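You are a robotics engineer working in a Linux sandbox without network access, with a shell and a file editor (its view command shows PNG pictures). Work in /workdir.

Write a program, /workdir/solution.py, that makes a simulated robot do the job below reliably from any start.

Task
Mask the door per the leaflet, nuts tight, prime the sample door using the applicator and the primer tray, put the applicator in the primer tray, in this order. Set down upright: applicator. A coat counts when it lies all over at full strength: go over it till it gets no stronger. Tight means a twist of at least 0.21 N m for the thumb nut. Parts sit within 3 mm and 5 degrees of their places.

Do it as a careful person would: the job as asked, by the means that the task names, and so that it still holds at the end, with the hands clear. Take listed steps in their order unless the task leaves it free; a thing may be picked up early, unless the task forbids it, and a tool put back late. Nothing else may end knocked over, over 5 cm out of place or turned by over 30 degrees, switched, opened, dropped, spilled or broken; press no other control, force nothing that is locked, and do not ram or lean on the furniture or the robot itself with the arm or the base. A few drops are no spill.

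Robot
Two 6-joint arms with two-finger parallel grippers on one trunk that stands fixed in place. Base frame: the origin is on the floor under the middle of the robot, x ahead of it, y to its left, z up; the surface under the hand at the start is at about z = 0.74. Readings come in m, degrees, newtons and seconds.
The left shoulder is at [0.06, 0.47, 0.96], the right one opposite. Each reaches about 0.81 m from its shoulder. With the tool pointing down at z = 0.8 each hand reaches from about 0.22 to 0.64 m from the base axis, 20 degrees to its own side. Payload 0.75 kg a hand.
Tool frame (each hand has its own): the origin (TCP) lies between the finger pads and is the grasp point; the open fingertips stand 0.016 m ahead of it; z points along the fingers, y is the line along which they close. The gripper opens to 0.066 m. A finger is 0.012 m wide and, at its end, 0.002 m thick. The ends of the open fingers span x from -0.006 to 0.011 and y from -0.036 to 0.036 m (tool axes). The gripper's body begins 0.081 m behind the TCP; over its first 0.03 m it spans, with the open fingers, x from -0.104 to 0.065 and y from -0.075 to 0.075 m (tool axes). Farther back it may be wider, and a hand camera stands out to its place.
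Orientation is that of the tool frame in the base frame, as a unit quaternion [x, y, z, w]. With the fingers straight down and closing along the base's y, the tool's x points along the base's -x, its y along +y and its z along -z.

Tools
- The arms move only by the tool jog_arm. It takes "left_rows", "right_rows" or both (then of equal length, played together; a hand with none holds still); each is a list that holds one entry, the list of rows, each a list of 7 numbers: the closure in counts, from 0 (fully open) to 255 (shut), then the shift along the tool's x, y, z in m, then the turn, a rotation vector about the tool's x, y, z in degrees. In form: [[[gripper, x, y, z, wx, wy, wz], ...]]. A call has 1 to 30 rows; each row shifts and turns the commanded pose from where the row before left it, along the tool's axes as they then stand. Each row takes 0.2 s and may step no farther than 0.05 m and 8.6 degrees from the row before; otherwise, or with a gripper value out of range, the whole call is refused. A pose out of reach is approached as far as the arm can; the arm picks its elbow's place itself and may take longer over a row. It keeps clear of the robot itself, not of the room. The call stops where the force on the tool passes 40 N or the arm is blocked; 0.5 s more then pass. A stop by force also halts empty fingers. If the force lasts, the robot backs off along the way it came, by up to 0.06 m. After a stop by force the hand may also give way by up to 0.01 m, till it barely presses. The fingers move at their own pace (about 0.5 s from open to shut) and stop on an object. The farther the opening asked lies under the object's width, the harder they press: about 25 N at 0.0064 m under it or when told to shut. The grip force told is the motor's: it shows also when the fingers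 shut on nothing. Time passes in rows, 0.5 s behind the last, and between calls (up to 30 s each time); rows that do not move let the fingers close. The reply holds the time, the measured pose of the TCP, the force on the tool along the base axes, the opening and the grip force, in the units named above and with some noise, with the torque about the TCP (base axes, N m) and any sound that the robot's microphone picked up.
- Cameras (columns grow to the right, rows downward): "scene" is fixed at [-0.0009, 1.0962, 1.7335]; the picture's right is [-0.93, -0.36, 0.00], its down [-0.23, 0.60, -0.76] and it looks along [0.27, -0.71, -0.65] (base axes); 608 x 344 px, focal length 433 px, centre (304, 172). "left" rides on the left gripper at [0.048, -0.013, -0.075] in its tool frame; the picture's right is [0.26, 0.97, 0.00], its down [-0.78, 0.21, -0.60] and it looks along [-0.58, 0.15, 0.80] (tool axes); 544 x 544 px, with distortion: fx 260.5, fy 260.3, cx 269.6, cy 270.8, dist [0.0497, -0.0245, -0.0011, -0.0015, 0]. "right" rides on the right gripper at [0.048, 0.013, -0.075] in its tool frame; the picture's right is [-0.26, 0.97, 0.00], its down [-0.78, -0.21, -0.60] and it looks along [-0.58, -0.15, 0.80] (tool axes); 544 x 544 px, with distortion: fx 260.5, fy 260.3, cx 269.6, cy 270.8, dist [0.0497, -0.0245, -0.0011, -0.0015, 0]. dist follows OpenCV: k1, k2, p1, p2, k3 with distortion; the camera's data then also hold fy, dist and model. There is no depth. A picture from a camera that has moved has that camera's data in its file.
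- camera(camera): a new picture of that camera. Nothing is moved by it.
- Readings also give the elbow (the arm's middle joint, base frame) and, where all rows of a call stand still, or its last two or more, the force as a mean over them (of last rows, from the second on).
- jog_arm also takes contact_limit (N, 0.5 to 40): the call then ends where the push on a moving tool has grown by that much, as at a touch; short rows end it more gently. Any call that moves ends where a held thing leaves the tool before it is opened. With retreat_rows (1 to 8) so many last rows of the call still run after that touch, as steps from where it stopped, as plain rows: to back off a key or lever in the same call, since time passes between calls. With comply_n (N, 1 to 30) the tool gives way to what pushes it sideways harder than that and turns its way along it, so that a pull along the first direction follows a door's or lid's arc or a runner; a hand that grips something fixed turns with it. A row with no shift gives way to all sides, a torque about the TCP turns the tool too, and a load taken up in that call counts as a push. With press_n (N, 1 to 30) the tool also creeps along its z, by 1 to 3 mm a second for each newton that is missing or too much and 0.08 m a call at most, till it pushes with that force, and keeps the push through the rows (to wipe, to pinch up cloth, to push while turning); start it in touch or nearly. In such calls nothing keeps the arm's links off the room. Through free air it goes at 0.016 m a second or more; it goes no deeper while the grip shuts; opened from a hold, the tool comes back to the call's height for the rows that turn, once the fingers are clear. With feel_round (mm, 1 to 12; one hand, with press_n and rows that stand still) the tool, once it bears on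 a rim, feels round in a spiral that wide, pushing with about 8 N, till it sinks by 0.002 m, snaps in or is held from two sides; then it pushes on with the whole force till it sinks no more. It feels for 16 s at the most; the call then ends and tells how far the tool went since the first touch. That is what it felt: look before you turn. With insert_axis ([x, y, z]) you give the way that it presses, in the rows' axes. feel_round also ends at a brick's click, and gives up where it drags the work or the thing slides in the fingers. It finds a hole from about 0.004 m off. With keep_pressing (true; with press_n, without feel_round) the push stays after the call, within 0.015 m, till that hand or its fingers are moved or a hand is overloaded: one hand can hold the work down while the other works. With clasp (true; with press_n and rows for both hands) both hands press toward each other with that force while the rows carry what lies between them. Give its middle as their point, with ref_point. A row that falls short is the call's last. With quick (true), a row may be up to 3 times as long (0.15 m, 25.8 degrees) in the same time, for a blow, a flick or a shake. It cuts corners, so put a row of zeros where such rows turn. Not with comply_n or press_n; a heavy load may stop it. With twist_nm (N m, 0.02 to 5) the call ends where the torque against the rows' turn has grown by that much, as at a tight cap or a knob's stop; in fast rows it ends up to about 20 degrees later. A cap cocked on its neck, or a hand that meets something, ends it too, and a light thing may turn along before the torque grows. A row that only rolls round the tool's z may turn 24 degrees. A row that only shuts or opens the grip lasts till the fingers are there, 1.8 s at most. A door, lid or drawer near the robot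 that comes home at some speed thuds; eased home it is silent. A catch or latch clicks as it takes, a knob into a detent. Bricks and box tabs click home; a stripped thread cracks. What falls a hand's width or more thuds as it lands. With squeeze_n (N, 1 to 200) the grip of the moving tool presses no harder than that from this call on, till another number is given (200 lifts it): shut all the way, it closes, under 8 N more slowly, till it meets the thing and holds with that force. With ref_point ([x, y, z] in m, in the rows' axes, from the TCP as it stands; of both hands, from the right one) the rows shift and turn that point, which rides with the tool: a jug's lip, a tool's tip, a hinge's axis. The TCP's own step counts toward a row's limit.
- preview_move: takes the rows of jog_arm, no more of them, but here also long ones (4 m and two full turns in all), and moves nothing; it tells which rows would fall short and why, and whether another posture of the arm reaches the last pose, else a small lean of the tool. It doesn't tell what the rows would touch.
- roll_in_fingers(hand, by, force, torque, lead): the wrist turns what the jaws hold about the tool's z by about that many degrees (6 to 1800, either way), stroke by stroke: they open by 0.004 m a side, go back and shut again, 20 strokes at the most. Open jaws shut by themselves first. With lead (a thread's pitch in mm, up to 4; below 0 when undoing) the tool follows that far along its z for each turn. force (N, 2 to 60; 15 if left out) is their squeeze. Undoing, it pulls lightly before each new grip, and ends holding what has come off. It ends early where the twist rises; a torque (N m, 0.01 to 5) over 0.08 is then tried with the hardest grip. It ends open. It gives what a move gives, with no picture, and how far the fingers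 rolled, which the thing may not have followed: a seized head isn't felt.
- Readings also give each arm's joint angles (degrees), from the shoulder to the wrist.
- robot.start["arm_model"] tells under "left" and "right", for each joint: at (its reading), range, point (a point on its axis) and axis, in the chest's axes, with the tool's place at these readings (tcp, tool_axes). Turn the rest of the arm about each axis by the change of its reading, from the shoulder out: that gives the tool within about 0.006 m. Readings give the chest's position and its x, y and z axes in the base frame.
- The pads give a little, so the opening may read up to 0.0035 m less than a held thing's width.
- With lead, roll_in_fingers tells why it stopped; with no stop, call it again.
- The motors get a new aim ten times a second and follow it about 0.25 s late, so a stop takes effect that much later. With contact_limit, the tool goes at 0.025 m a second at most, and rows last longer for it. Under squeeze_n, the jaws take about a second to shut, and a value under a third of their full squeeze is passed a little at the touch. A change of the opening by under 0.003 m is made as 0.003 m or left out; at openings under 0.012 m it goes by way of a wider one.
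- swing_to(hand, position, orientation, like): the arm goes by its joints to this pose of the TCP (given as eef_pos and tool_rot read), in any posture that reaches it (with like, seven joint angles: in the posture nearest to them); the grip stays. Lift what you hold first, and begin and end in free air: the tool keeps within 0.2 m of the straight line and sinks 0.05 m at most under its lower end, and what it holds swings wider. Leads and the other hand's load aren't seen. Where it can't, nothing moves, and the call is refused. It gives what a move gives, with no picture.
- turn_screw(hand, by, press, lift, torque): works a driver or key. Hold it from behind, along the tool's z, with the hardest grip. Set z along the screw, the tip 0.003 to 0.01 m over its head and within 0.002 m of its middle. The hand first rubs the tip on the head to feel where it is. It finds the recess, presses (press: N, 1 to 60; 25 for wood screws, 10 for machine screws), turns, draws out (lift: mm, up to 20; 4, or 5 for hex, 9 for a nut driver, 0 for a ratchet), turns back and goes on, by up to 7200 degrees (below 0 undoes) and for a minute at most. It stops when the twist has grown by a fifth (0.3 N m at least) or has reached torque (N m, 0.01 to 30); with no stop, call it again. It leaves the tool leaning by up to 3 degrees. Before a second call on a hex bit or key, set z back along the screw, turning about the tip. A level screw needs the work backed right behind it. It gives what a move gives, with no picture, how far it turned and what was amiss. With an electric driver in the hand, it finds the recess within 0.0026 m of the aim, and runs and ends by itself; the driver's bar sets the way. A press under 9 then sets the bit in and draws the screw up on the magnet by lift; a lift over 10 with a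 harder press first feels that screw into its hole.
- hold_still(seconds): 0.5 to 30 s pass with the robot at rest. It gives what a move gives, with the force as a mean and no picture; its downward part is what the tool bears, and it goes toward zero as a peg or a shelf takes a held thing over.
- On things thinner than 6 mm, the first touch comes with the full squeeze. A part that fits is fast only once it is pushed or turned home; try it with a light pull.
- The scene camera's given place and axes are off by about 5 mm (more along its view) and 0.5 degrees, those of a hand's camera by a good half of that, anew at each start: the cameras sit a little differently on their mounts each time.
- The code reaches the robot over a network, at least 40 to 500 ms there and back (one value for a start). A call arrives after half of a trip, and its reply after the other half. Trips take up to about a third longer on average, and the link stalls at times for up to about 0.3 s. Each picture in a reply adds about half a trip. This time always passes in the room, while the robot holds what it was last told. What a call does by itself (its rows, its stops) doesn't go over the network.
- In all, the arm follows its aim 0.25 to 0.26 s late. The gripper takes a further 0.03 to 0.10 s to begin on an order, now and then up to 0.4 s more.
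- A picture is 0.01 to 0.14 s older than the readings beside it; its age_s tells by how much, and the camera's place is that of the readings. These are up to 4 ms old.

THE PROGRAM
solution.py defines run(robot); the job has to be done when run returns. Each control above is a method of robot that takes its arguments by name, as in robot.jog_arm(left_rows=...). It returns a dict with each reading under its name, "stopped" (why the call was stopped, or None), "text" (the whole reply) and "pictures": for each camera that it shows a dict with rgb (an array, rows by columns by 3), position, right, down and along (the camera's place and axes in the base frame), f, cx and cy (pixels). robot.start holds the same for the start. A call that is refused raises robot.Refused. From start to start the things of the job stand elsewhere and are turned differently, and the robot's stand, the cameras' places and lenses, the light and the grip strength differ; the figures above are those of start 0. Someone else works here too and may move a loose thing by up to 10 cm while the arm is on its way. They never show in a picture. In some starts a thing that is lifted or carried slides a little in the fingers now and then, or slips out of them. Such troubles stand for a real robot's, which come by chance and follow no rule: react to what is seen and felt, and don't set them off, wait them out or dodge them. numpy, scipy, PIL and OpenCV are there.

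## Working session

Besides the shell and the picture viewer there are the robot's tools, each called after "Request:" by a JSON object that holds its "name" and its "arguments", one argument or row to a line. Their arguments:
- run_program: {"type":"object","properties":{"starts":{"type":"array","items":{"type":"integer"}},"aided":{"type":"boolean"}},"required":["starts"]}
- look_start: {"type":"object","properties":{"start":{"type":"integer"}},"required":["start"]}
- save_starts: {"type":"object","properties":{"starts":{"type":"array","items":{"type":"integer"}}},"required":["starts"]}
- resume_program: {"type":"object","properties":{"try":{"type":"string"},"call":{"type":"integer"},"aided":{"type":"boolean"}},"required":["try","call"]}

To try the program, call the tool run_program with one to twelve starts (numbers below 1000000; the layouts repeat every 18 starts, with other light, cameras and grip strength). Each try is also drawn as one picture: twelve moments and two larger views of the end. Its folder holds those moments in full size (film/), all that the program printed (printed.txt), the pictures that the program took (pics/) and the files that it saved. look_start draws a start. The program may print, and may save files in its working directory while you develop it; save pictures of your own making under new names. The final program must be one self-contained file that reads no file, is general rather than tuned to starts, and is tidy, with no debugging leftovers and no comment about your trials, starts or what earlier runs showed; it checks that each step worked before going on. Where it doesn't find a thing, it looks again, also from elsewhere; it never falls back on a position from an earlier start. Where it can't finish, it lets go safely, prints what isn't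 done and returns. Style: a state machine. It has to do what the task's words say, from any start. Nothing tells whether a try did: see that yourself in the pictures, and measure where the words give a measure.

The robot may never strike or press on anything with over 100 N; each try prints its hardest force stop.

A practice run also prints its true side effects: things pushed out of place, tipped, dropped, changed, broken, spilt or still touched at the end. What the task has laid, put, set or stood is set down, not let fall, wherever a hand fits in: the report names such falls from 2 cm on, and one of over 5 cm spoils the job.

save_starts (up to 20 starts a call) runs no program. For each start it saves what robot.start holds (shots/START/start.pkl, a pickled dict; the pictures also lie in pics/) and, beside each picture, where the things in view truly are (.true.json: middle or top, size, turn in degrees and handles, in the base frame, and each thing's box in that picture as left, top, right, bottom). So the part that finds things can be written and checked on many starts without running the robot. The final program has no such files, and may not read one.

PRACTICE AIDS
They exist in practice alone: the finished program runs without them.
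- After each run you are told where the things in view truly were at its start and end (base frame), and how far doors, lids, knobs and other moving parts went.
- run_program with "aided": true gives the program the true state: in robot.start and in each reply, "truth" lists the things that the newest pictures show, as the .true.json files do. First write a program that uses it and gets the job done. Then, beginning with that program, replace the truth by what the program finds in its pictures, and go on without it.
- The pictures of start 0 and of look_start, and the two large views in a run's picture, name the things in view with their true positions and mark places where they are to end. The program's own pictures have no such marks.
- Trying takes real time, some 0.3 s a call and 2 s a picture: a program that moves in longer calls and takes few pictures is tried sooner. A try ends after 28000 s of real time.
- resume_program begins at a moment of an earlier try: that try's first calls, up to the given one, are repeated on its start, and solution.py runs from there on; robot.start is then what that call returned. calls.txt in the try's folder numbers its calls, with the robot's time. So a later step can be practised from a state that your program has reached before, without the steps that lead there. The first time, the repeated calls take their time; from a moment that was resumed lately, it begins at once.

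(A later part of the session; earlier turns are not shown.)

View /workdir/view/a.png

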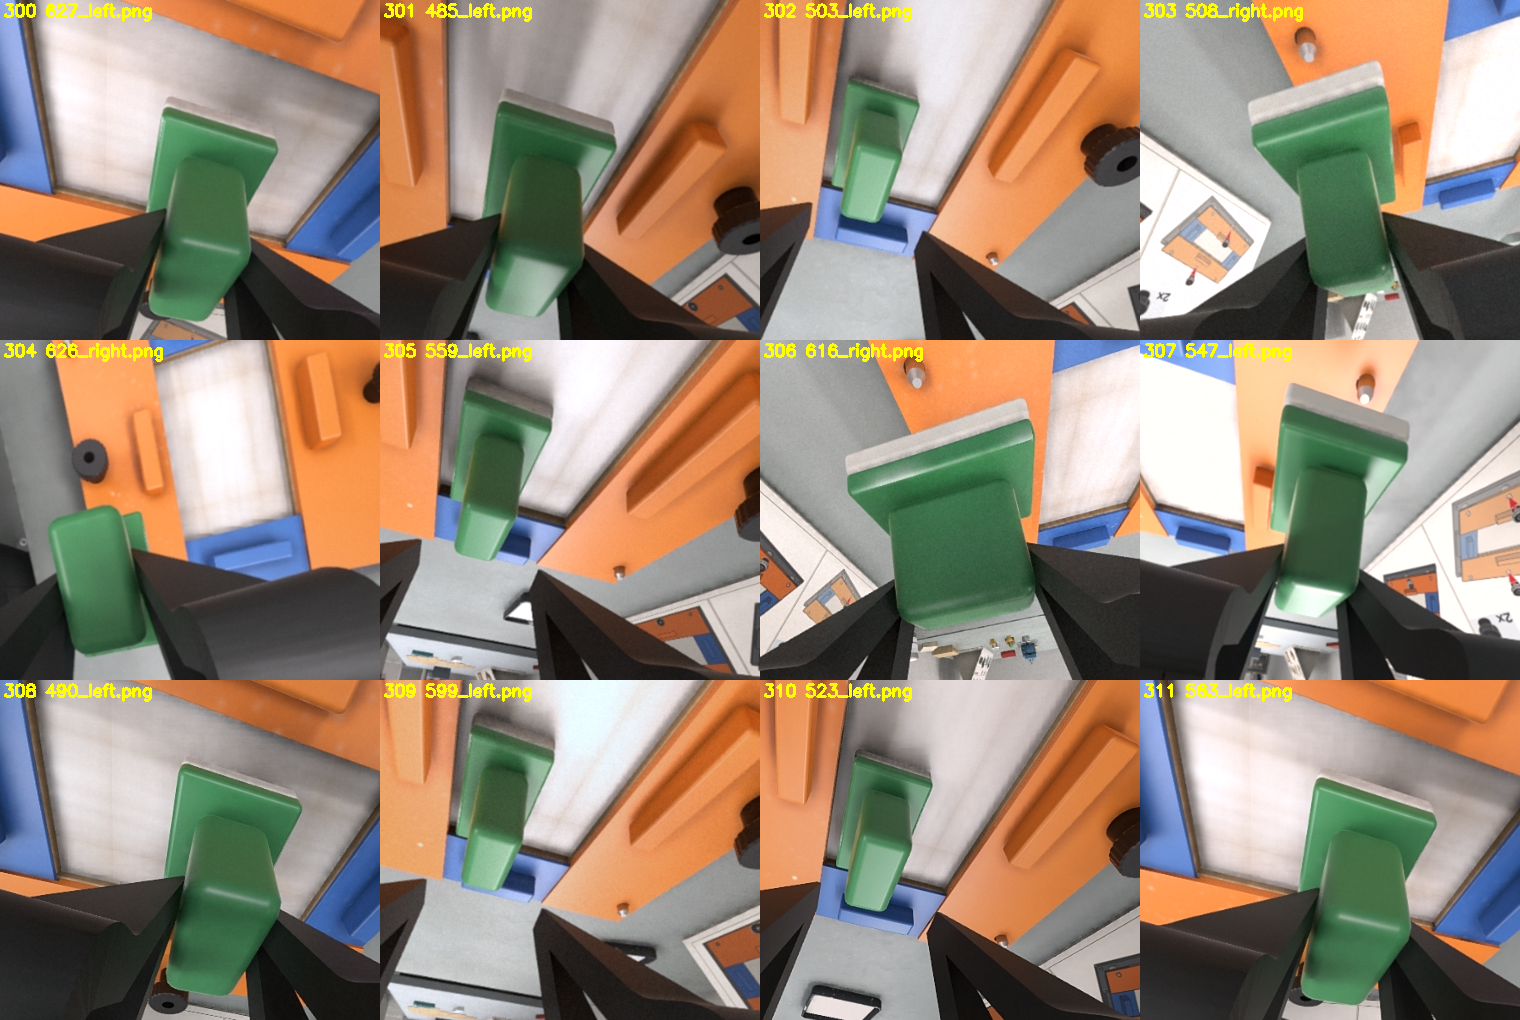

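View /workdir/runs/055_start301/film.png

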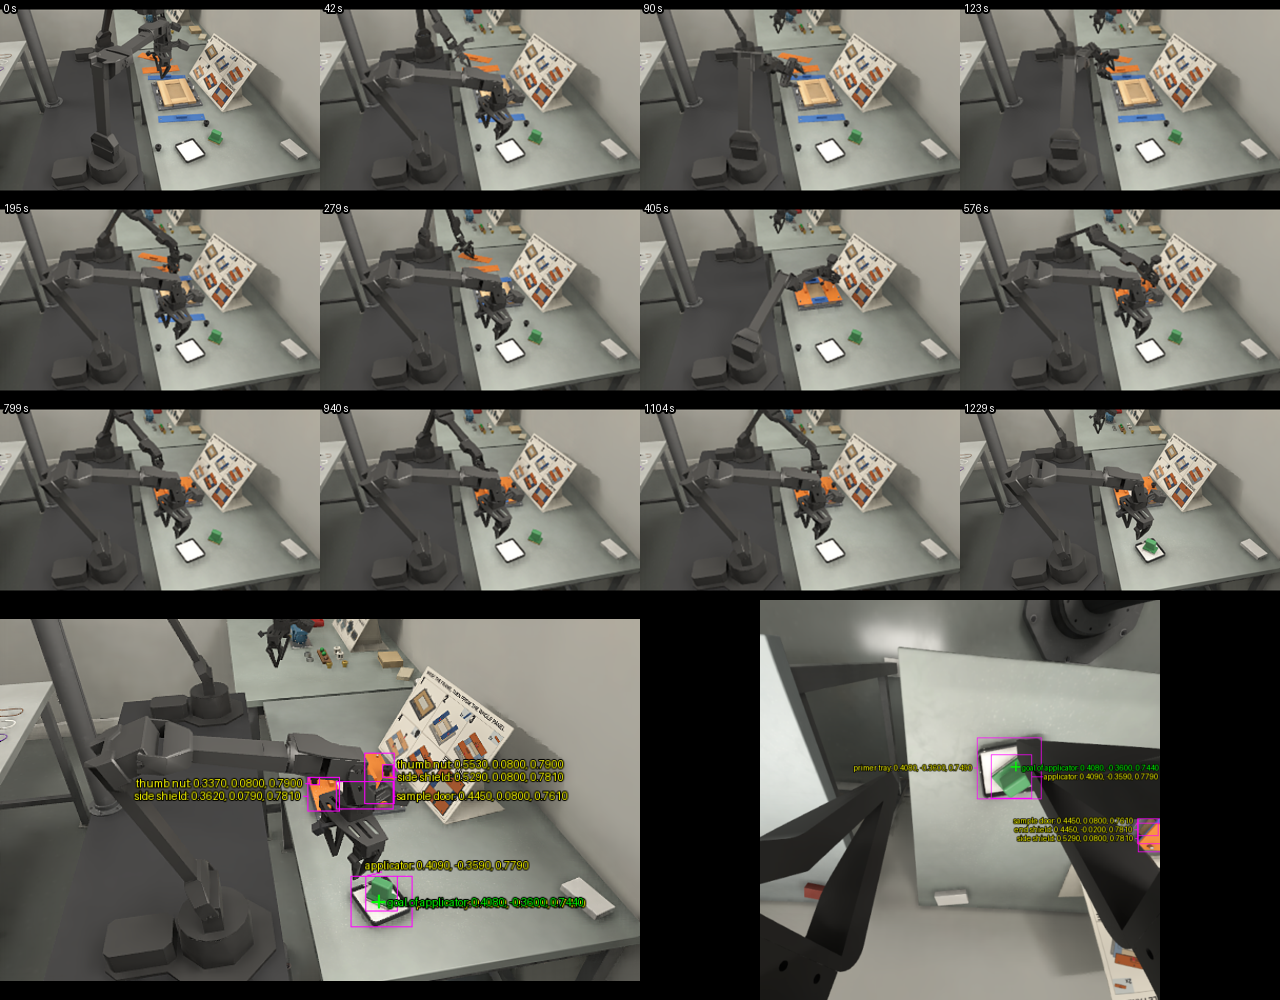

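```bash
pkill -f p4.py; cd /workdir; wc -l solution.py; md5sum solution.py; ls runs | tail -14; grep -n "open(\|imwrite\|truth\|pickle" solution.py | head; python3 -m py_compile solution.py && echo ok
```

```text
1834 solution.py
f70dc728eced9c6c2fba2dd0edb7864a  solution.py
054_start242
054_start245
055_start300
055_start301
055_start302
055_start303
055_start304
055_start305
055_start306
055_start307
055_start308
055_start309
055_start310
055_start311
ok
```

Request:
{"name": "run_program", "arguments": {
  "starts": [312,313,314,315,316,317,318,319,320,321,322,323],
  "aided": false
}}

```text
start 312: the program ran to its end; ended at 1284 s after 455 calls; force stops 0; side effects: none; picture: runs/056_start312/film.png
truly, at the start (base frame, m): end shield middle [0.432, 0.186, 0.75], turned -90.0 degrees; side shield middle [0.416, 0.312, 0.751], turned -164.0 degrees; end shield middle [0.489, -0.215, 0.75], turned -92.0 degrees; side shield middle [0.456, 0.487, 0.751], turned -23.0 degrees; thumb nut middle [0.275, -0.035, 0.754], turned -79.0 degrees; thumb nut middle [0.319, -0.178, 0.754], turned 54.0 degrees; applicator middle [0.373, -0.415, 0.769], turned 8.0 degrees; sample door middle [0.445, -0.02, 0.761], turned -90.0 degrees; primer tray middle [0.742, -0.312, 0.749], turned -95.0 degrees; mask tray top [0.742, -0.312, 0.744], turned -95.0 degrees
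truly, at the end (base frame, m): end shield middle [0.445, 0.08, 0.781], turned -90.0 degrees; side shield middle [0.529, -0.02, 0.781], turned -90.0 degrees; end shield middle [0.445, -0.12, 0.781], turned -90.0 degrees; side shield middle [0.361, -0.02, 0.781], turned 90.0 degrees; thumb nut middle [0.337, -0.02, 0.79], turned 119.0 degrees; thumb nut middle [0.553, -0.02, 0.79], turned -36.0 degrees; applicator middle [0.745, -0.312, 0.779], turned -65.0 degrees; sample door middle [0.445, -0.02, 0.761], turned -90.0 degrees; primer tray middle [0.742, -0.312, 0.749], turned -95.0 degrees; mask tray top [0.742, -0.312, 0.744], turned -95.0 degrees
the far thumb nut is down and resists with 0.25 N m
the near thumb nut is down and resists with 0.33 N m

start 313: the program ran to its end; ended at 1248 s after 491 calls; force stops 1, the hardest at 40 N; side effects: none; picture: runs/056_start313/film.png
truly, at the start (base frame, m): end shield middle [0.483, 0.262, 0.75], turned -91.0 degrees; side shield middle [0.49, 0.371, 0.751], turned -5.0 degrees; end shield middle [0.44, -0.104, 0.75], turned -90.0 degrees; side shield middle [0.498, 0.532, 0.751], turned -8.0 degrees; thumb nut middle [0.372, -0.303, 0.754], turned -108.0 degrees; thumb nut middle [0.312, -0.275, 0.754], turned 54.0 degrees; applicator middle [0.452, -0.185, 0.769], turned -6.0 degrees; sample door middle [0.445, 0.08, 0.761], turned -90.0 degrees; primer tray middle [0.551, -0.314, 0.749], turned -115.0 degrees; mask tray top [0.551, -0.314, 0.744], turned -115.0 degrees
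truly, at the end (base frame, m): end shield middle [0.444, 0.18, 0.781], turned -90.0 degrees; side shield middle [0.529, 0.079, 0.781], turned -90.0 degrees; end shield middle [0.445, -0.021, 0.781], turned -90.0 degrees; side shield middle [0.362, 0.079, 0.781], turned 90.0 degrees; thumb nut middle [0.553, 0.08, 0.79], turned 139.0 degrees; thumb nut middle [0.337, 0.08, 0.79], turned -102.0 degrees; applicator middle [0.555, -0.314, 0.779], turned 82.0 degrees; sample door middle [0.445, 0.08, 0.761], turned -90.0 degrees; primer tray middle [0.551, -0.314, 0.749], turned -115.0 degrees; mask tray top [0.551, -0.314, 0.744], turned -115.0 degrees
the far thumb nut is down and resists with 0.27 N m
the near thumb nut is down and resists with 0.22 N m

start 314: the program ran to its end; ended at 1344 s after 550 calls; force stops 3, the hardest at 40 N; side effects: none; picture: runs/056_start314/film.png
truly, at the start (base frame, m): end shield middle [0.58, 0.229, 0.75], turned -92.0 degrees; side shield middle [0.443, 0.337, 0.751], turned 8.0 degrees; end shield middle [0.478, -0.176, 0.75], turned -82.0 degrees; side shield middle [0.514, 0.522, 0.751], turned -176.0 degrees; thumb nut middle [0.404, -0.412, 0.754], turned -160.0 degrees; thumb nut middle [0.462, -0.271, 0.754], turned -46.0 degrees; applicator middle [0.497, -0.4, 0.769], turned -87.0 degrees; sample door middle [0.495, 0.03, 0.761], turned -90.0 degrees; primer tray middle [0.655, -0.4, 0.749], turned 41.0 degrees; mask tray top [0.655, -0.4, 0.744], turned 41.0 degrees
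truly, at the end (base frame, m): end shield middle [0.494, 0.13, 0.781], turned -90.0 degrees; side shield middle [0.578, 0.03, 0.781], turned -90.0 degrees; end shield middle [0.494, -0.07, 0.781], turned -90.0 degrees; side shield middle [0.412, 0.029, 0.781], turned 90.0 degrees; thumb nut middle [0.387, 0.03, 0.79], turned -31.0 degrees; thumb nut middle [0.603, 0.03, 0.79], turned -11.0 degrees; applicator middle [0.657, -0.401, 0.779], turned -139.0 degrees; sample door middle [0.495, 0.03, 0.761], turned -90.0 degrees; primer tray middle [0.655, -0.4, 0.749], turned 41.0 degrees; mask tray top [0.655, -0.4, 0.744], turned 41.0 degrees
the far thumb nut is down and resists with 0.30 N m
the near thumb nut is down and resists with 0.24 N m

start 315: the program ran to its end; ended at 1415 s after 595 calls; force stops 2, the hardest at 40 N; side effects: none; picture: runs/056_start315/film.png
truly, at the start (base frame, m): end shield middle [0.472, 0.288, 0.75], turned -107.0 degrees; side shield middle [0.558, 0.403, 0.751], turned 0.0 degrees; end shield middle [0.294, -0.251, 0.75], turned -179.0 degrees; side shield middle [0.456, 0.522, 0.751], turned 1.0 degrees; thumb nut middle [0.373, -0.22, 0.754], turned 160.0 degrees; thumb nut middle [0.429, -0.242, 0.754], turned -79.0 degrees; applicator middle [0.394, -0.119, 0.769], turned 72.0 degrees; sample door middle [0.445, 0.08, 0.761], turned -90.0 degrees; primer tray middle [0.536, -0.306, 0.749], turned 73.0 degrees; mask tray top [0.536, -0.306, 0.744], turned 73.0 degrees; leaflet middle [0.751, 0.02, 0.873], turned -85.0 degrees
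truly, at the end (base frame, m): side shield middle [0.529, 0.079, 0.781], turned -90.0 degrees; end shield middle [0.446, -0.02, 0.781], turned -90.0 degrees; side shield middle [0.361, 0.08, 0.781], turned 90.0 degrees; thumb nut middle [0.337, 0.08, 0.79], turned -8.0 degrees; thumb nut middle [0.553, 0.08, 0.79], turned -151.0 degrees; applicator middle [0.538, -0.306, 0.779], turned 87.0 degrees; sample door middle [0.445, 0.08, 0.761], turned -90.0 degrees; primer tray middle [0.536, -0.306, 0.749], turned 73.0 degrees; mask tray top [0.536, -0.306, 0.744], turned 73.0 degrees
mount: the fingers have missed the end shield
mount: the left arm was stopped: stopped in row 6 (left hand): the held thing left the tool; the commanded pose is now the measured one
mount: the left arm was stopped: stopped in row 8 (left hand): the held thing left the tool; the commanded pose is now the measured one
the far thumb nut is down and resists with 0.22 N m
the near thumb nut is down and resists with 0.37 N m

start 316: the program ran to its end; ended at 1336 s after 466 calls; force stops 0; side effects: none; picture: runs/056_start316/film.png
truly, at the start (base frame, m): end shield middle [0.384, 0.291, 0.75], turned -90.0 degrees; side shield middle [0.465, 0.384, 0.751], turned -1.0 degrees; end shield middle [0.422, -0.128, 0.75], turned -89.0 degrees; side shield middle [0.457, 0.526, 0.751], turned -22.0 degrees; thumb nut middle [0.31, -0.056, 0.754], turned 17.0 degrees; thumb nut middle [0.6, -0.228, 0.754], turned -94.0 degrees; applicator middle [0.318, -0.241, 0.769], turned 140.0 degrees; sample door middle [0.445, 0.08, 0.761], turned -90.0 degrees; primer tray middle [0.508, -0.232, 0.749], turned 93.0 degrees; mask tray top [0.508, -0.232, 0.744], turned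 93.0 degrees; leaflet middle [0.714, 0.178, 0.873], turned -91.0 degrees
truly, at the end (base frame, m): end shield middle [0.446, 0.18, 0.781], turned -90.0 degrees; side shield middle [0.528, 0.08, 0.781], turned -90.0 degrees; end shield middle [0.444, -0.02, 0.781], turned -90.0 degrees; side shield middle [0.361, 0.079, 0.781], turned 90.0 degrees; thumb nut middle [0.553, 0.08, 0.79], turned 20.0 degrees; thumb nut middle [0.337, 0.08, 0.79], turned -113.0 degrees; applicator middle [0.511, -0.231, 0.779], turned 94.0 degrees; sample door middle [0.445, 0.08, 0.761], turned -90.0 degrees; primer tray middle [0.508, -0.232, 0.749], turned 93.0 degrees; mask tray top [0.508, -0.232, 0.744], turned 93.0 degrees
the far thumb nut is down and resists with 0.23 N m
the near thumb nut is down and resists with 0.33 N m

start 317: the program ran to its end; ended at 1361 s after 564 calls; force stops 1, the hardest at 40 N; side effects: none; picture: runs/056_start317/film.png
truly, at the start (base frame, m): end shield middle [0.5, 0.224, 0.75], turned -97.0 degrees; side shield middle [0.552, 0.328, 0.751], turned 2.0 degrees; end shield middle [0.461, -0.17, 0.75], turned -101.0 degrees; side shield middle [0.584, 0.53, 0.751], turned -2.0 degrees; thumb nut middle [0.603, -0.262, 0.754], turned 112.0 degrees; thumb nut middle [0.607, -0.382, 0.754], turned 3.0 degrees; applicator middle [0.362, -0.284, 0.769], turned -123.0 degrees; sample door middle [0.495, 0.03, 0.761], turned -90.0 degrees; primer tray middle [0.489, -0.316, 0.749], turned 88.0 degrees; mask tray top [0.489, -0.316, 0.744], turned 88.0 degrees
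truly, at the end (base frame, m): end shield middle [0.495, 0.13, 0.781], turned -90.0 degrees; side shield middle [0.579, 0.03, 0.781], turned -90.0 degrees; end shield middle [0.495, -0.071, 0.781], turned -90.0 degrees; side shield middle [0.411, 0.029, 0.781], turned 90.0 degrees; thumb nut middle [0.387, 0.03, 0.79], turned 126.0 degrees; thumb nut middle [0.603, 0.03, 0.79], turned -58.0 degrees; applicator middle [0.491, -0.316, 0.779], turned -60.0 degrees; sample door middle [0.495, 0.03, 0.761], turned -90.0 degrees; primer tray middle [0.489, -0.316, 0.749], turned 88.0 degrees; mask tray top [0.489, -0.316, 0.744], turned 88.0 degrees
the far thumb nut is down and resists with 0.28 N m
the near thumb nut is down and resists with 0.21 N m

start 318: the program ran to its end; ended at 1240 s after 474 calls; force stops 0; side effects: none; picture: runs/056_start318/film.png
truly, at the start (base frame, m): end shield middle [0.459, 0.318, 0.75], turned -94.0 degrees; side shield middle [0.477, 0.415, 0.751], turned 4.0 degrees; end shield middle [0.448, -0.094, 0.75], turned -90.0 degrees; side shield middle [0.496, 0.605, 0.751], turned 50.0 degrees; thumb nut middle [0.274, 0.035, 0.754], turned -19.0 degrees; thumb nut middle [0.327, -0.023, 0.754], turned -165.0 degrees; applicator middle [0.352, -0.206, 0.769], turned 38.0 degrees; sample door middle [0.445, 0.13, 0.761], turned -90.0 degrees; primer tray middle [0.431, -0.313, 0.749], turned 91.0 degrees; mask tray top [0.431, -0.313, 0.744], turned 91.0 degrees; leaflet middle [0.736, 0.041, 0.873], turned -86.0 degrees
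truly, at the end (base frame, m): side shield middle [0.362, 0.129, 0.781], turned 90.0 degrees; end shield middle [0.445, 0.03, 0.781], turned -90.0 degrees; side shield middle [0.529, 0.129, 0.781], turned -90.0 degrees; thumb nut middle [0.553, 0.13, 0.79], turned 77.0 degrees; thumb nut middle [0.337, 0.13, 0.79], turned 115.0 degrees; applicator middle [0.432, -0.314, 0.779], turned 105.0 degrees; sample door middle [0.445, 0.13, 0.761], turned -90.0 degrees; primer tray middle [0.432, -0.313, 0.749], turned 91.0 degrees; mask tray top [0.432, -0.313, 0.744], turned 91.0 degrees
the far thumb nut is down and resists with 0.21 N m
the near thumb nut is down and resists with 0.23 N m

start 319: the program ran to its end; ended at 1477 s after 626 calls; force stops 1, the hardest at 40 N; side effects: none; picture: runs/056_start319/film.png
truly, at the start (base frame, m): end shield middle [0.434, 0.273, 0.75], turned 81.0 degrees; side shield middle [0.414, 0.38, 0.751], turned -2.0 degrees; end shield middle [0.428, -0.134, 0.75], turned -96.0 degrees; side shield middle [0.403, 0.553, 0.751], turned -34.0 degrees; thumb nut middle [0.27, -0.325, 0.754], turned 170.0 degrees; thumb nut middle [0.534, -0.212, 0.754], turned -130.0 degrees; applicator middle [0.544, -0.316, 0.769], turned 135.0 degrees; sample door middle [0.445, 0.08, 0.761], turned -90.0 degrees; primer tray middle [0.407, -0.361, 0.749], turned 106.0 degrees; mask tray top [0.407, -0.361, 0.744], turned 106.0 degrees; leaflet middle [0.715, 0.092, 0.873], turned -81.0 degrees
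truly, at the end (base frame, m): end shield middle [0.445, 0.18, 0.781], turned 90.0 degrees; side shield middle [0.362, 0.08, 0.781], turned 90.0 degrees; end shield middle [0.445, -0.02, 0.781], turned -90.0 degrees; side shield middle [0.528, 0.08, 0.781], turned -90.0 degrees; thumb nut middle [0.337, 0.08, 0.79], turned 13.0 degrees; thumb nut middle [0.553, 0.08, 0.79], turned -112.0 degrees; applicator middle [0.409, -0.359, 0.779], turned -43.0 degrees; sample door middle [0.445, 0.08, 0.761], turned -90.0 degrees; primer tray middle [0.407, -0.361, 0.749], turned 106.0 degrees; mask tray top [0.407, -0.361, 0.744], turned 106.0 degrees
mount: the right arm was stopped: stopped in row 9 (right hand): the held thing left the tool; the commanded pose is now the measured one
the far thumb nut is down and resists with 0.21 N m
the near thumb nut is down and resists with 0.29 N m

start 320: the program ran to its end; ended at 1725 s after 615 calls; force stops 0; side effects: none; picture: runs/056_start320/film.png
truly, at the start (base frame, m): end shield middle [0.415, 0.309, 0.75], turned -88.0 degrees; side shield middle [0.423, 0.408, 0.751], turned 2.0 degrees; end shield middle [0.506, -0.125, 0.75], turned -93.0 degrees; side shield middle [0.477, 0.595, 0.751], turned -57.0 degrees; thumb nut middle [0.467, -0.269, 0.754], turned 73.0 degrees; thumb nut middle [0.472, -0.359, 0.754], turned 159.0 degrees; applicator middle [0.308, -0.162, 0.769], turned -87.0 degrees; sample door middle [0.445, 0.13, 0.761], turned -90.0 degrees; primer tray middle [0.625, -0.27, 0.749], turned -79.0 degrees; mask tray top [0.625, -0.27, 0.744], turned -79.0 degrees
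truly, at the end (base frame, m): end shield middle [0.446, 0.229, 0.781], turned -90.0 degrees; side shield middle [0.362, 0.129, 0.781], turned 90.0 degrees; end shield middle [0.444, 0.03, 0.781], turned -90.0 degrees; side shield middle [0.529, 0.13, 0.781], turned -90.0 degrees; thumb nut middle [0.337, 0.13, 0.79], turned 83.0 degrees; applicator middle [0.627, -0.269, 0.779], turned 161.0 degrees; sample door middle [0.445, 0.13, 0.761], turned -90.0 degrees; primer tray middle [0.625, -0.27, 0.749], turned -79.0 degrees; mask tray top [0.625, -0.27, 0.744], turned -79.0 degrees
the far thumb nut is down and resists with 0.21 N m
the near thumb nut is down and resists with 0.22 N m
stow: the applicator has met something on its way down

start 321: the program ran to its end; ended at 1134 s after 430 calls; force stops 0; side effects: none; picture: runs/056_start321/film.png
truly, at the start (base frame, m): end shield middle [0.401, 0.278, 0.75], turned -89.0 degrees; side shield middle [0.367, 0.363, 0.751], turned -2.0 degrees; end shield middle [0.424, -0.203, 0.75], turned 2.0 degrees; side shield middle [0.456, 0.532, 0.751], turned 21.0 degrees; thumb nut middle [0.32, -0.265, 0.754], turned -144.0 degrees; thumb nut middle [0.344, -0.195, 0.754], turned -19.0 degrees; applicator middle [0.32, -0.406, 0.769], turned 94.0 degrees; sample door middle [0.395, 0.08, 0.761], turned -90.0 degrees; primer tray middle [0.552, -0.225, 0.749], turned 170.0 degrees; mask tray top [0.552, -0.225, 0.744], turned 170.0 degrees; leaflet middle [0.735, -0.009, 0.873], turned -90.0 degrees
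truly, at the end (base frame, m): end shield middle [0.395, 0.179, 0.781], turned -90.0 degrees; side shield middle [0.312, 0.079, 0.781], turned 90.0 degrees; end shield middle [0.395, -0.02, 0.781], turned 90.0 degrees; side shield middle [0.479, 0.08, 0.781], turned -90.0 degrees; thumb nut middle [0.287, 0.08, 0.79], turned 61.0 degrees; thumb nut middle [0.503, 0.08, 0.79], turned 9.0 degrees; applicator middle [0.556, -0.223, 0.779], turned -100.0 degrees; sample door middle [0.395, 0.08, 0.761], turned -90.0 degrees; primer tray middle [0.552, -0.225, 0.749], turned 170.0 degrees; mask tray top [0.552, -0.225, 0.744], turned 170.0 degrees
the far thumb nut is down and resists with 0.22 N m
the near thumb nut is down and resists with 0.49 N m

start 322: the program ran to its end; ended at 1146 s after 433 calls; force stops 0; side effects: none; picture: runs/056_start322/film.png
truly, at the start (base frame, m): end shield middle [0.378, 0.206, 0.75], turned 97.0 degrees; side shield middle [0.426, 0.313, 0.751], turned 4.0 degrees; end shield middle [0.425, -0.162, 0.75], turned -84.0 degrees; side shield middle [0.392, 0.498, 0.751], turned 47.0 degrees; thumb nut middle [0.388, -0.273, 0.754], turned 26.0 degrees; thumb nut middle [0.348, -0.398, 0.754], turned 167.0 degrees; applicator middle [0.24, -0.158, 0.769], turned -26.0 degrees; sample door middle [0.395, 0.03, 0.761], turned -90.0 degrees; primer tray middle [0.499, -0.289, 0.749], turned -117.0 degrees; mask tray top [0.499, -0.289, 0.744], turned -117.0 degrees; leaflet middle [0.694, 0.044, 0.873], turned -96.0 degrees
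truly, at the end (base frame, m): end shield middle [0.395, 0.13, 0.781], turned 90.0 degrees; side shield middle [0.312, 0.029, 0.781], turned 90.0 degrees; end shield middle [0.395, -0.07, 0.781], turned -90.0 degrees; side shield middle [0.479, 0.029, 0.781], turned -90.0 degrees; thumb nut middle [0.503, 0.03, 0.79], turned 79.0 degrees; thumb nut middle [0.287, 0.03, 0.79], turned 44.0 degrees; applicator middle [0.502, -0.286, 0.779], turned -88.0 degrees; sample door middle [0.395, 0.03, 0.761], turned -90.0 degrees; primer tray middle [0.499, -0.288, 0.749], turned -117.0 degrees; mask tray top [0.499, -0.288, 0.744], turned -117.0 degrees
the far thumb nut is down and resists with 0.29 N m
the near thumb nut is down and resists with 0.27 N m

start 323: the program ran to its end; ended at 1621 s after 595 calls; force stops 0; side effects: none; picture: runs/056_start323/film.png
truly, at the start (base frame, m): end shield middle [0.516, 0.278, 0.75], turned -94.0 degrees; side shield middle [0.471, 0.368, 0.751], turned 2.0 degrees; end shield middle [0.49, -0.115, 0.75], turned -93.0 degrees; side shield middle [0.476, 0.553, 0.751], turned -54.0 degrees; thumb nut middle [0.302, 0.048, 0.754], turned -104.0 degrees; thumb nut middle [0.525, -0.398, 0.754], turned 11.0 degrees; applicator middle [0.325, -0.204, 0.769], turned 77.0 degrees; sample door middle [0.495, 0.08, 0.761], turned -90.0 degrees; primer tray middle [0.625, -0.232, 0.749], turned -90.0 degrees; mask tray top [0.625, -0.232, 0.744], turned -90.0 degrees
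truly, at the end (base frame, m): end shield middle [0.495, 0.179, 0.781], turned -90.0 degrees; side shield middle [0.411, 0.079, 0.781], turned 90.0 degrees; end shield middle [0.495, -0.02, 0.781], turned -90.0 degrees; side shield middle [0.579, 0.08, 0.781], turned -90.0 degrees; thumb nut middle [0.603, 0.08, 0.79], turned -65.0 degrees; thumb nut middle [0.387, 0.08, 0.79], turned -36.0 degrees; applicator middle [0.629, -0.229, 0.779], turned 165.0 degrees; sample door middle [0.495, 0.08, 0.761], turned -90.0 degrees; primer tray middle [0.625, -0.232, 0.749], turned -90.0 degrees; mask tray top [0.625, -0.232, 0.744], turned -90.0 degrees
the far thumb nut is down and resists with 0.33 N m
the near thumb nut is down and resists with 0.22 N m
```

```bash
cd /workdir/dev && cat t63.py && python3 t63.py 056; ls -la ../view/a.png view/a.png 2>/dev/null; grep -n "resists\|TIGHT\|def tighten\|def run_down\|def screw" ../solution.py
```

```text
from util import *
import json
ims=[]
for run in sorted(sum([glob.glob(f'../runs/{r}_*') for r in sys.argv[1:]],[])):
    fs=sorted(f for f in glob.glob(run+'/pics/*.png') if 'scene' not in f); c=[]
    casts={h:colour_cast(cv2.imread(next(f for f in fs if h in f))[:,:,::-1]) for h in('left','right')}
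    for f in fs[-13:]:
        rgb=cv2.imread(f)[:,:,::-1].copy(); v=mkview(rgb,np.eye(4),casts['left' if 'left' in f else 'right'])
        m=cv2.morphologyEx((v.masks['orange']).astype(np.uint8),cv2.MORPH_OPEN,np.ones((5,5)))
        if m.sum()<500: continue
        h=np.zeros_like(m); cv2.fillConvexPoly(h,cv2.convexHull(cv2.findNonZero(m)),1)
        pale=cv2.morphologyEx((h&v.masks['pale']).astype(np.uint8),cv2.MORPH_OPEN,np.ones((9,9)))
        if pale.sum()>100: c.append((int(pale.sum()),f,np.clip(rgb*v.balance,0,255).astype(np.uint8),np.argwhere(pale).mean(0)))
    _,f,rgb,(y,x)=max(c,key=lambda t:t[0])
    y,x=int(np.clip(y,170,374)),int(np.clip(x,190,354)); im=rgb[y-170:y+170,x-190:x+190,::-1].copy()
    cv2.putText(im,run.split('start')[1]+' '+f.split('/')[-1],(3,16),0,.55,(0,255,255),2); ims.append(im)
grid(ims,4)
-rw-r--r-- 1 agent agent 2269123 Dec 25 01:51 ../view/a.png
1370:TIGHT = 0.21  # newton metres
1379:        self.twist = None  # that a nut resists with, once it has been run down
1540:def run_down(cell, nut):
1550:    while twist < TIGHT and overrun < 2600 * DEG:
1633:    TIGHTEN = enum.auto()
1678:        steps += [(State.TIGHTEN, f'tightening the {seat.name}') for seat in self.seats if seat.loose]
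1693:            if seat.twist is not None and seat.twist < TIGHT:
1763:    def tighten(self):
1766:        print(f'the {seat.name} is down and resists with {seat.twist:.2f} N m')
```

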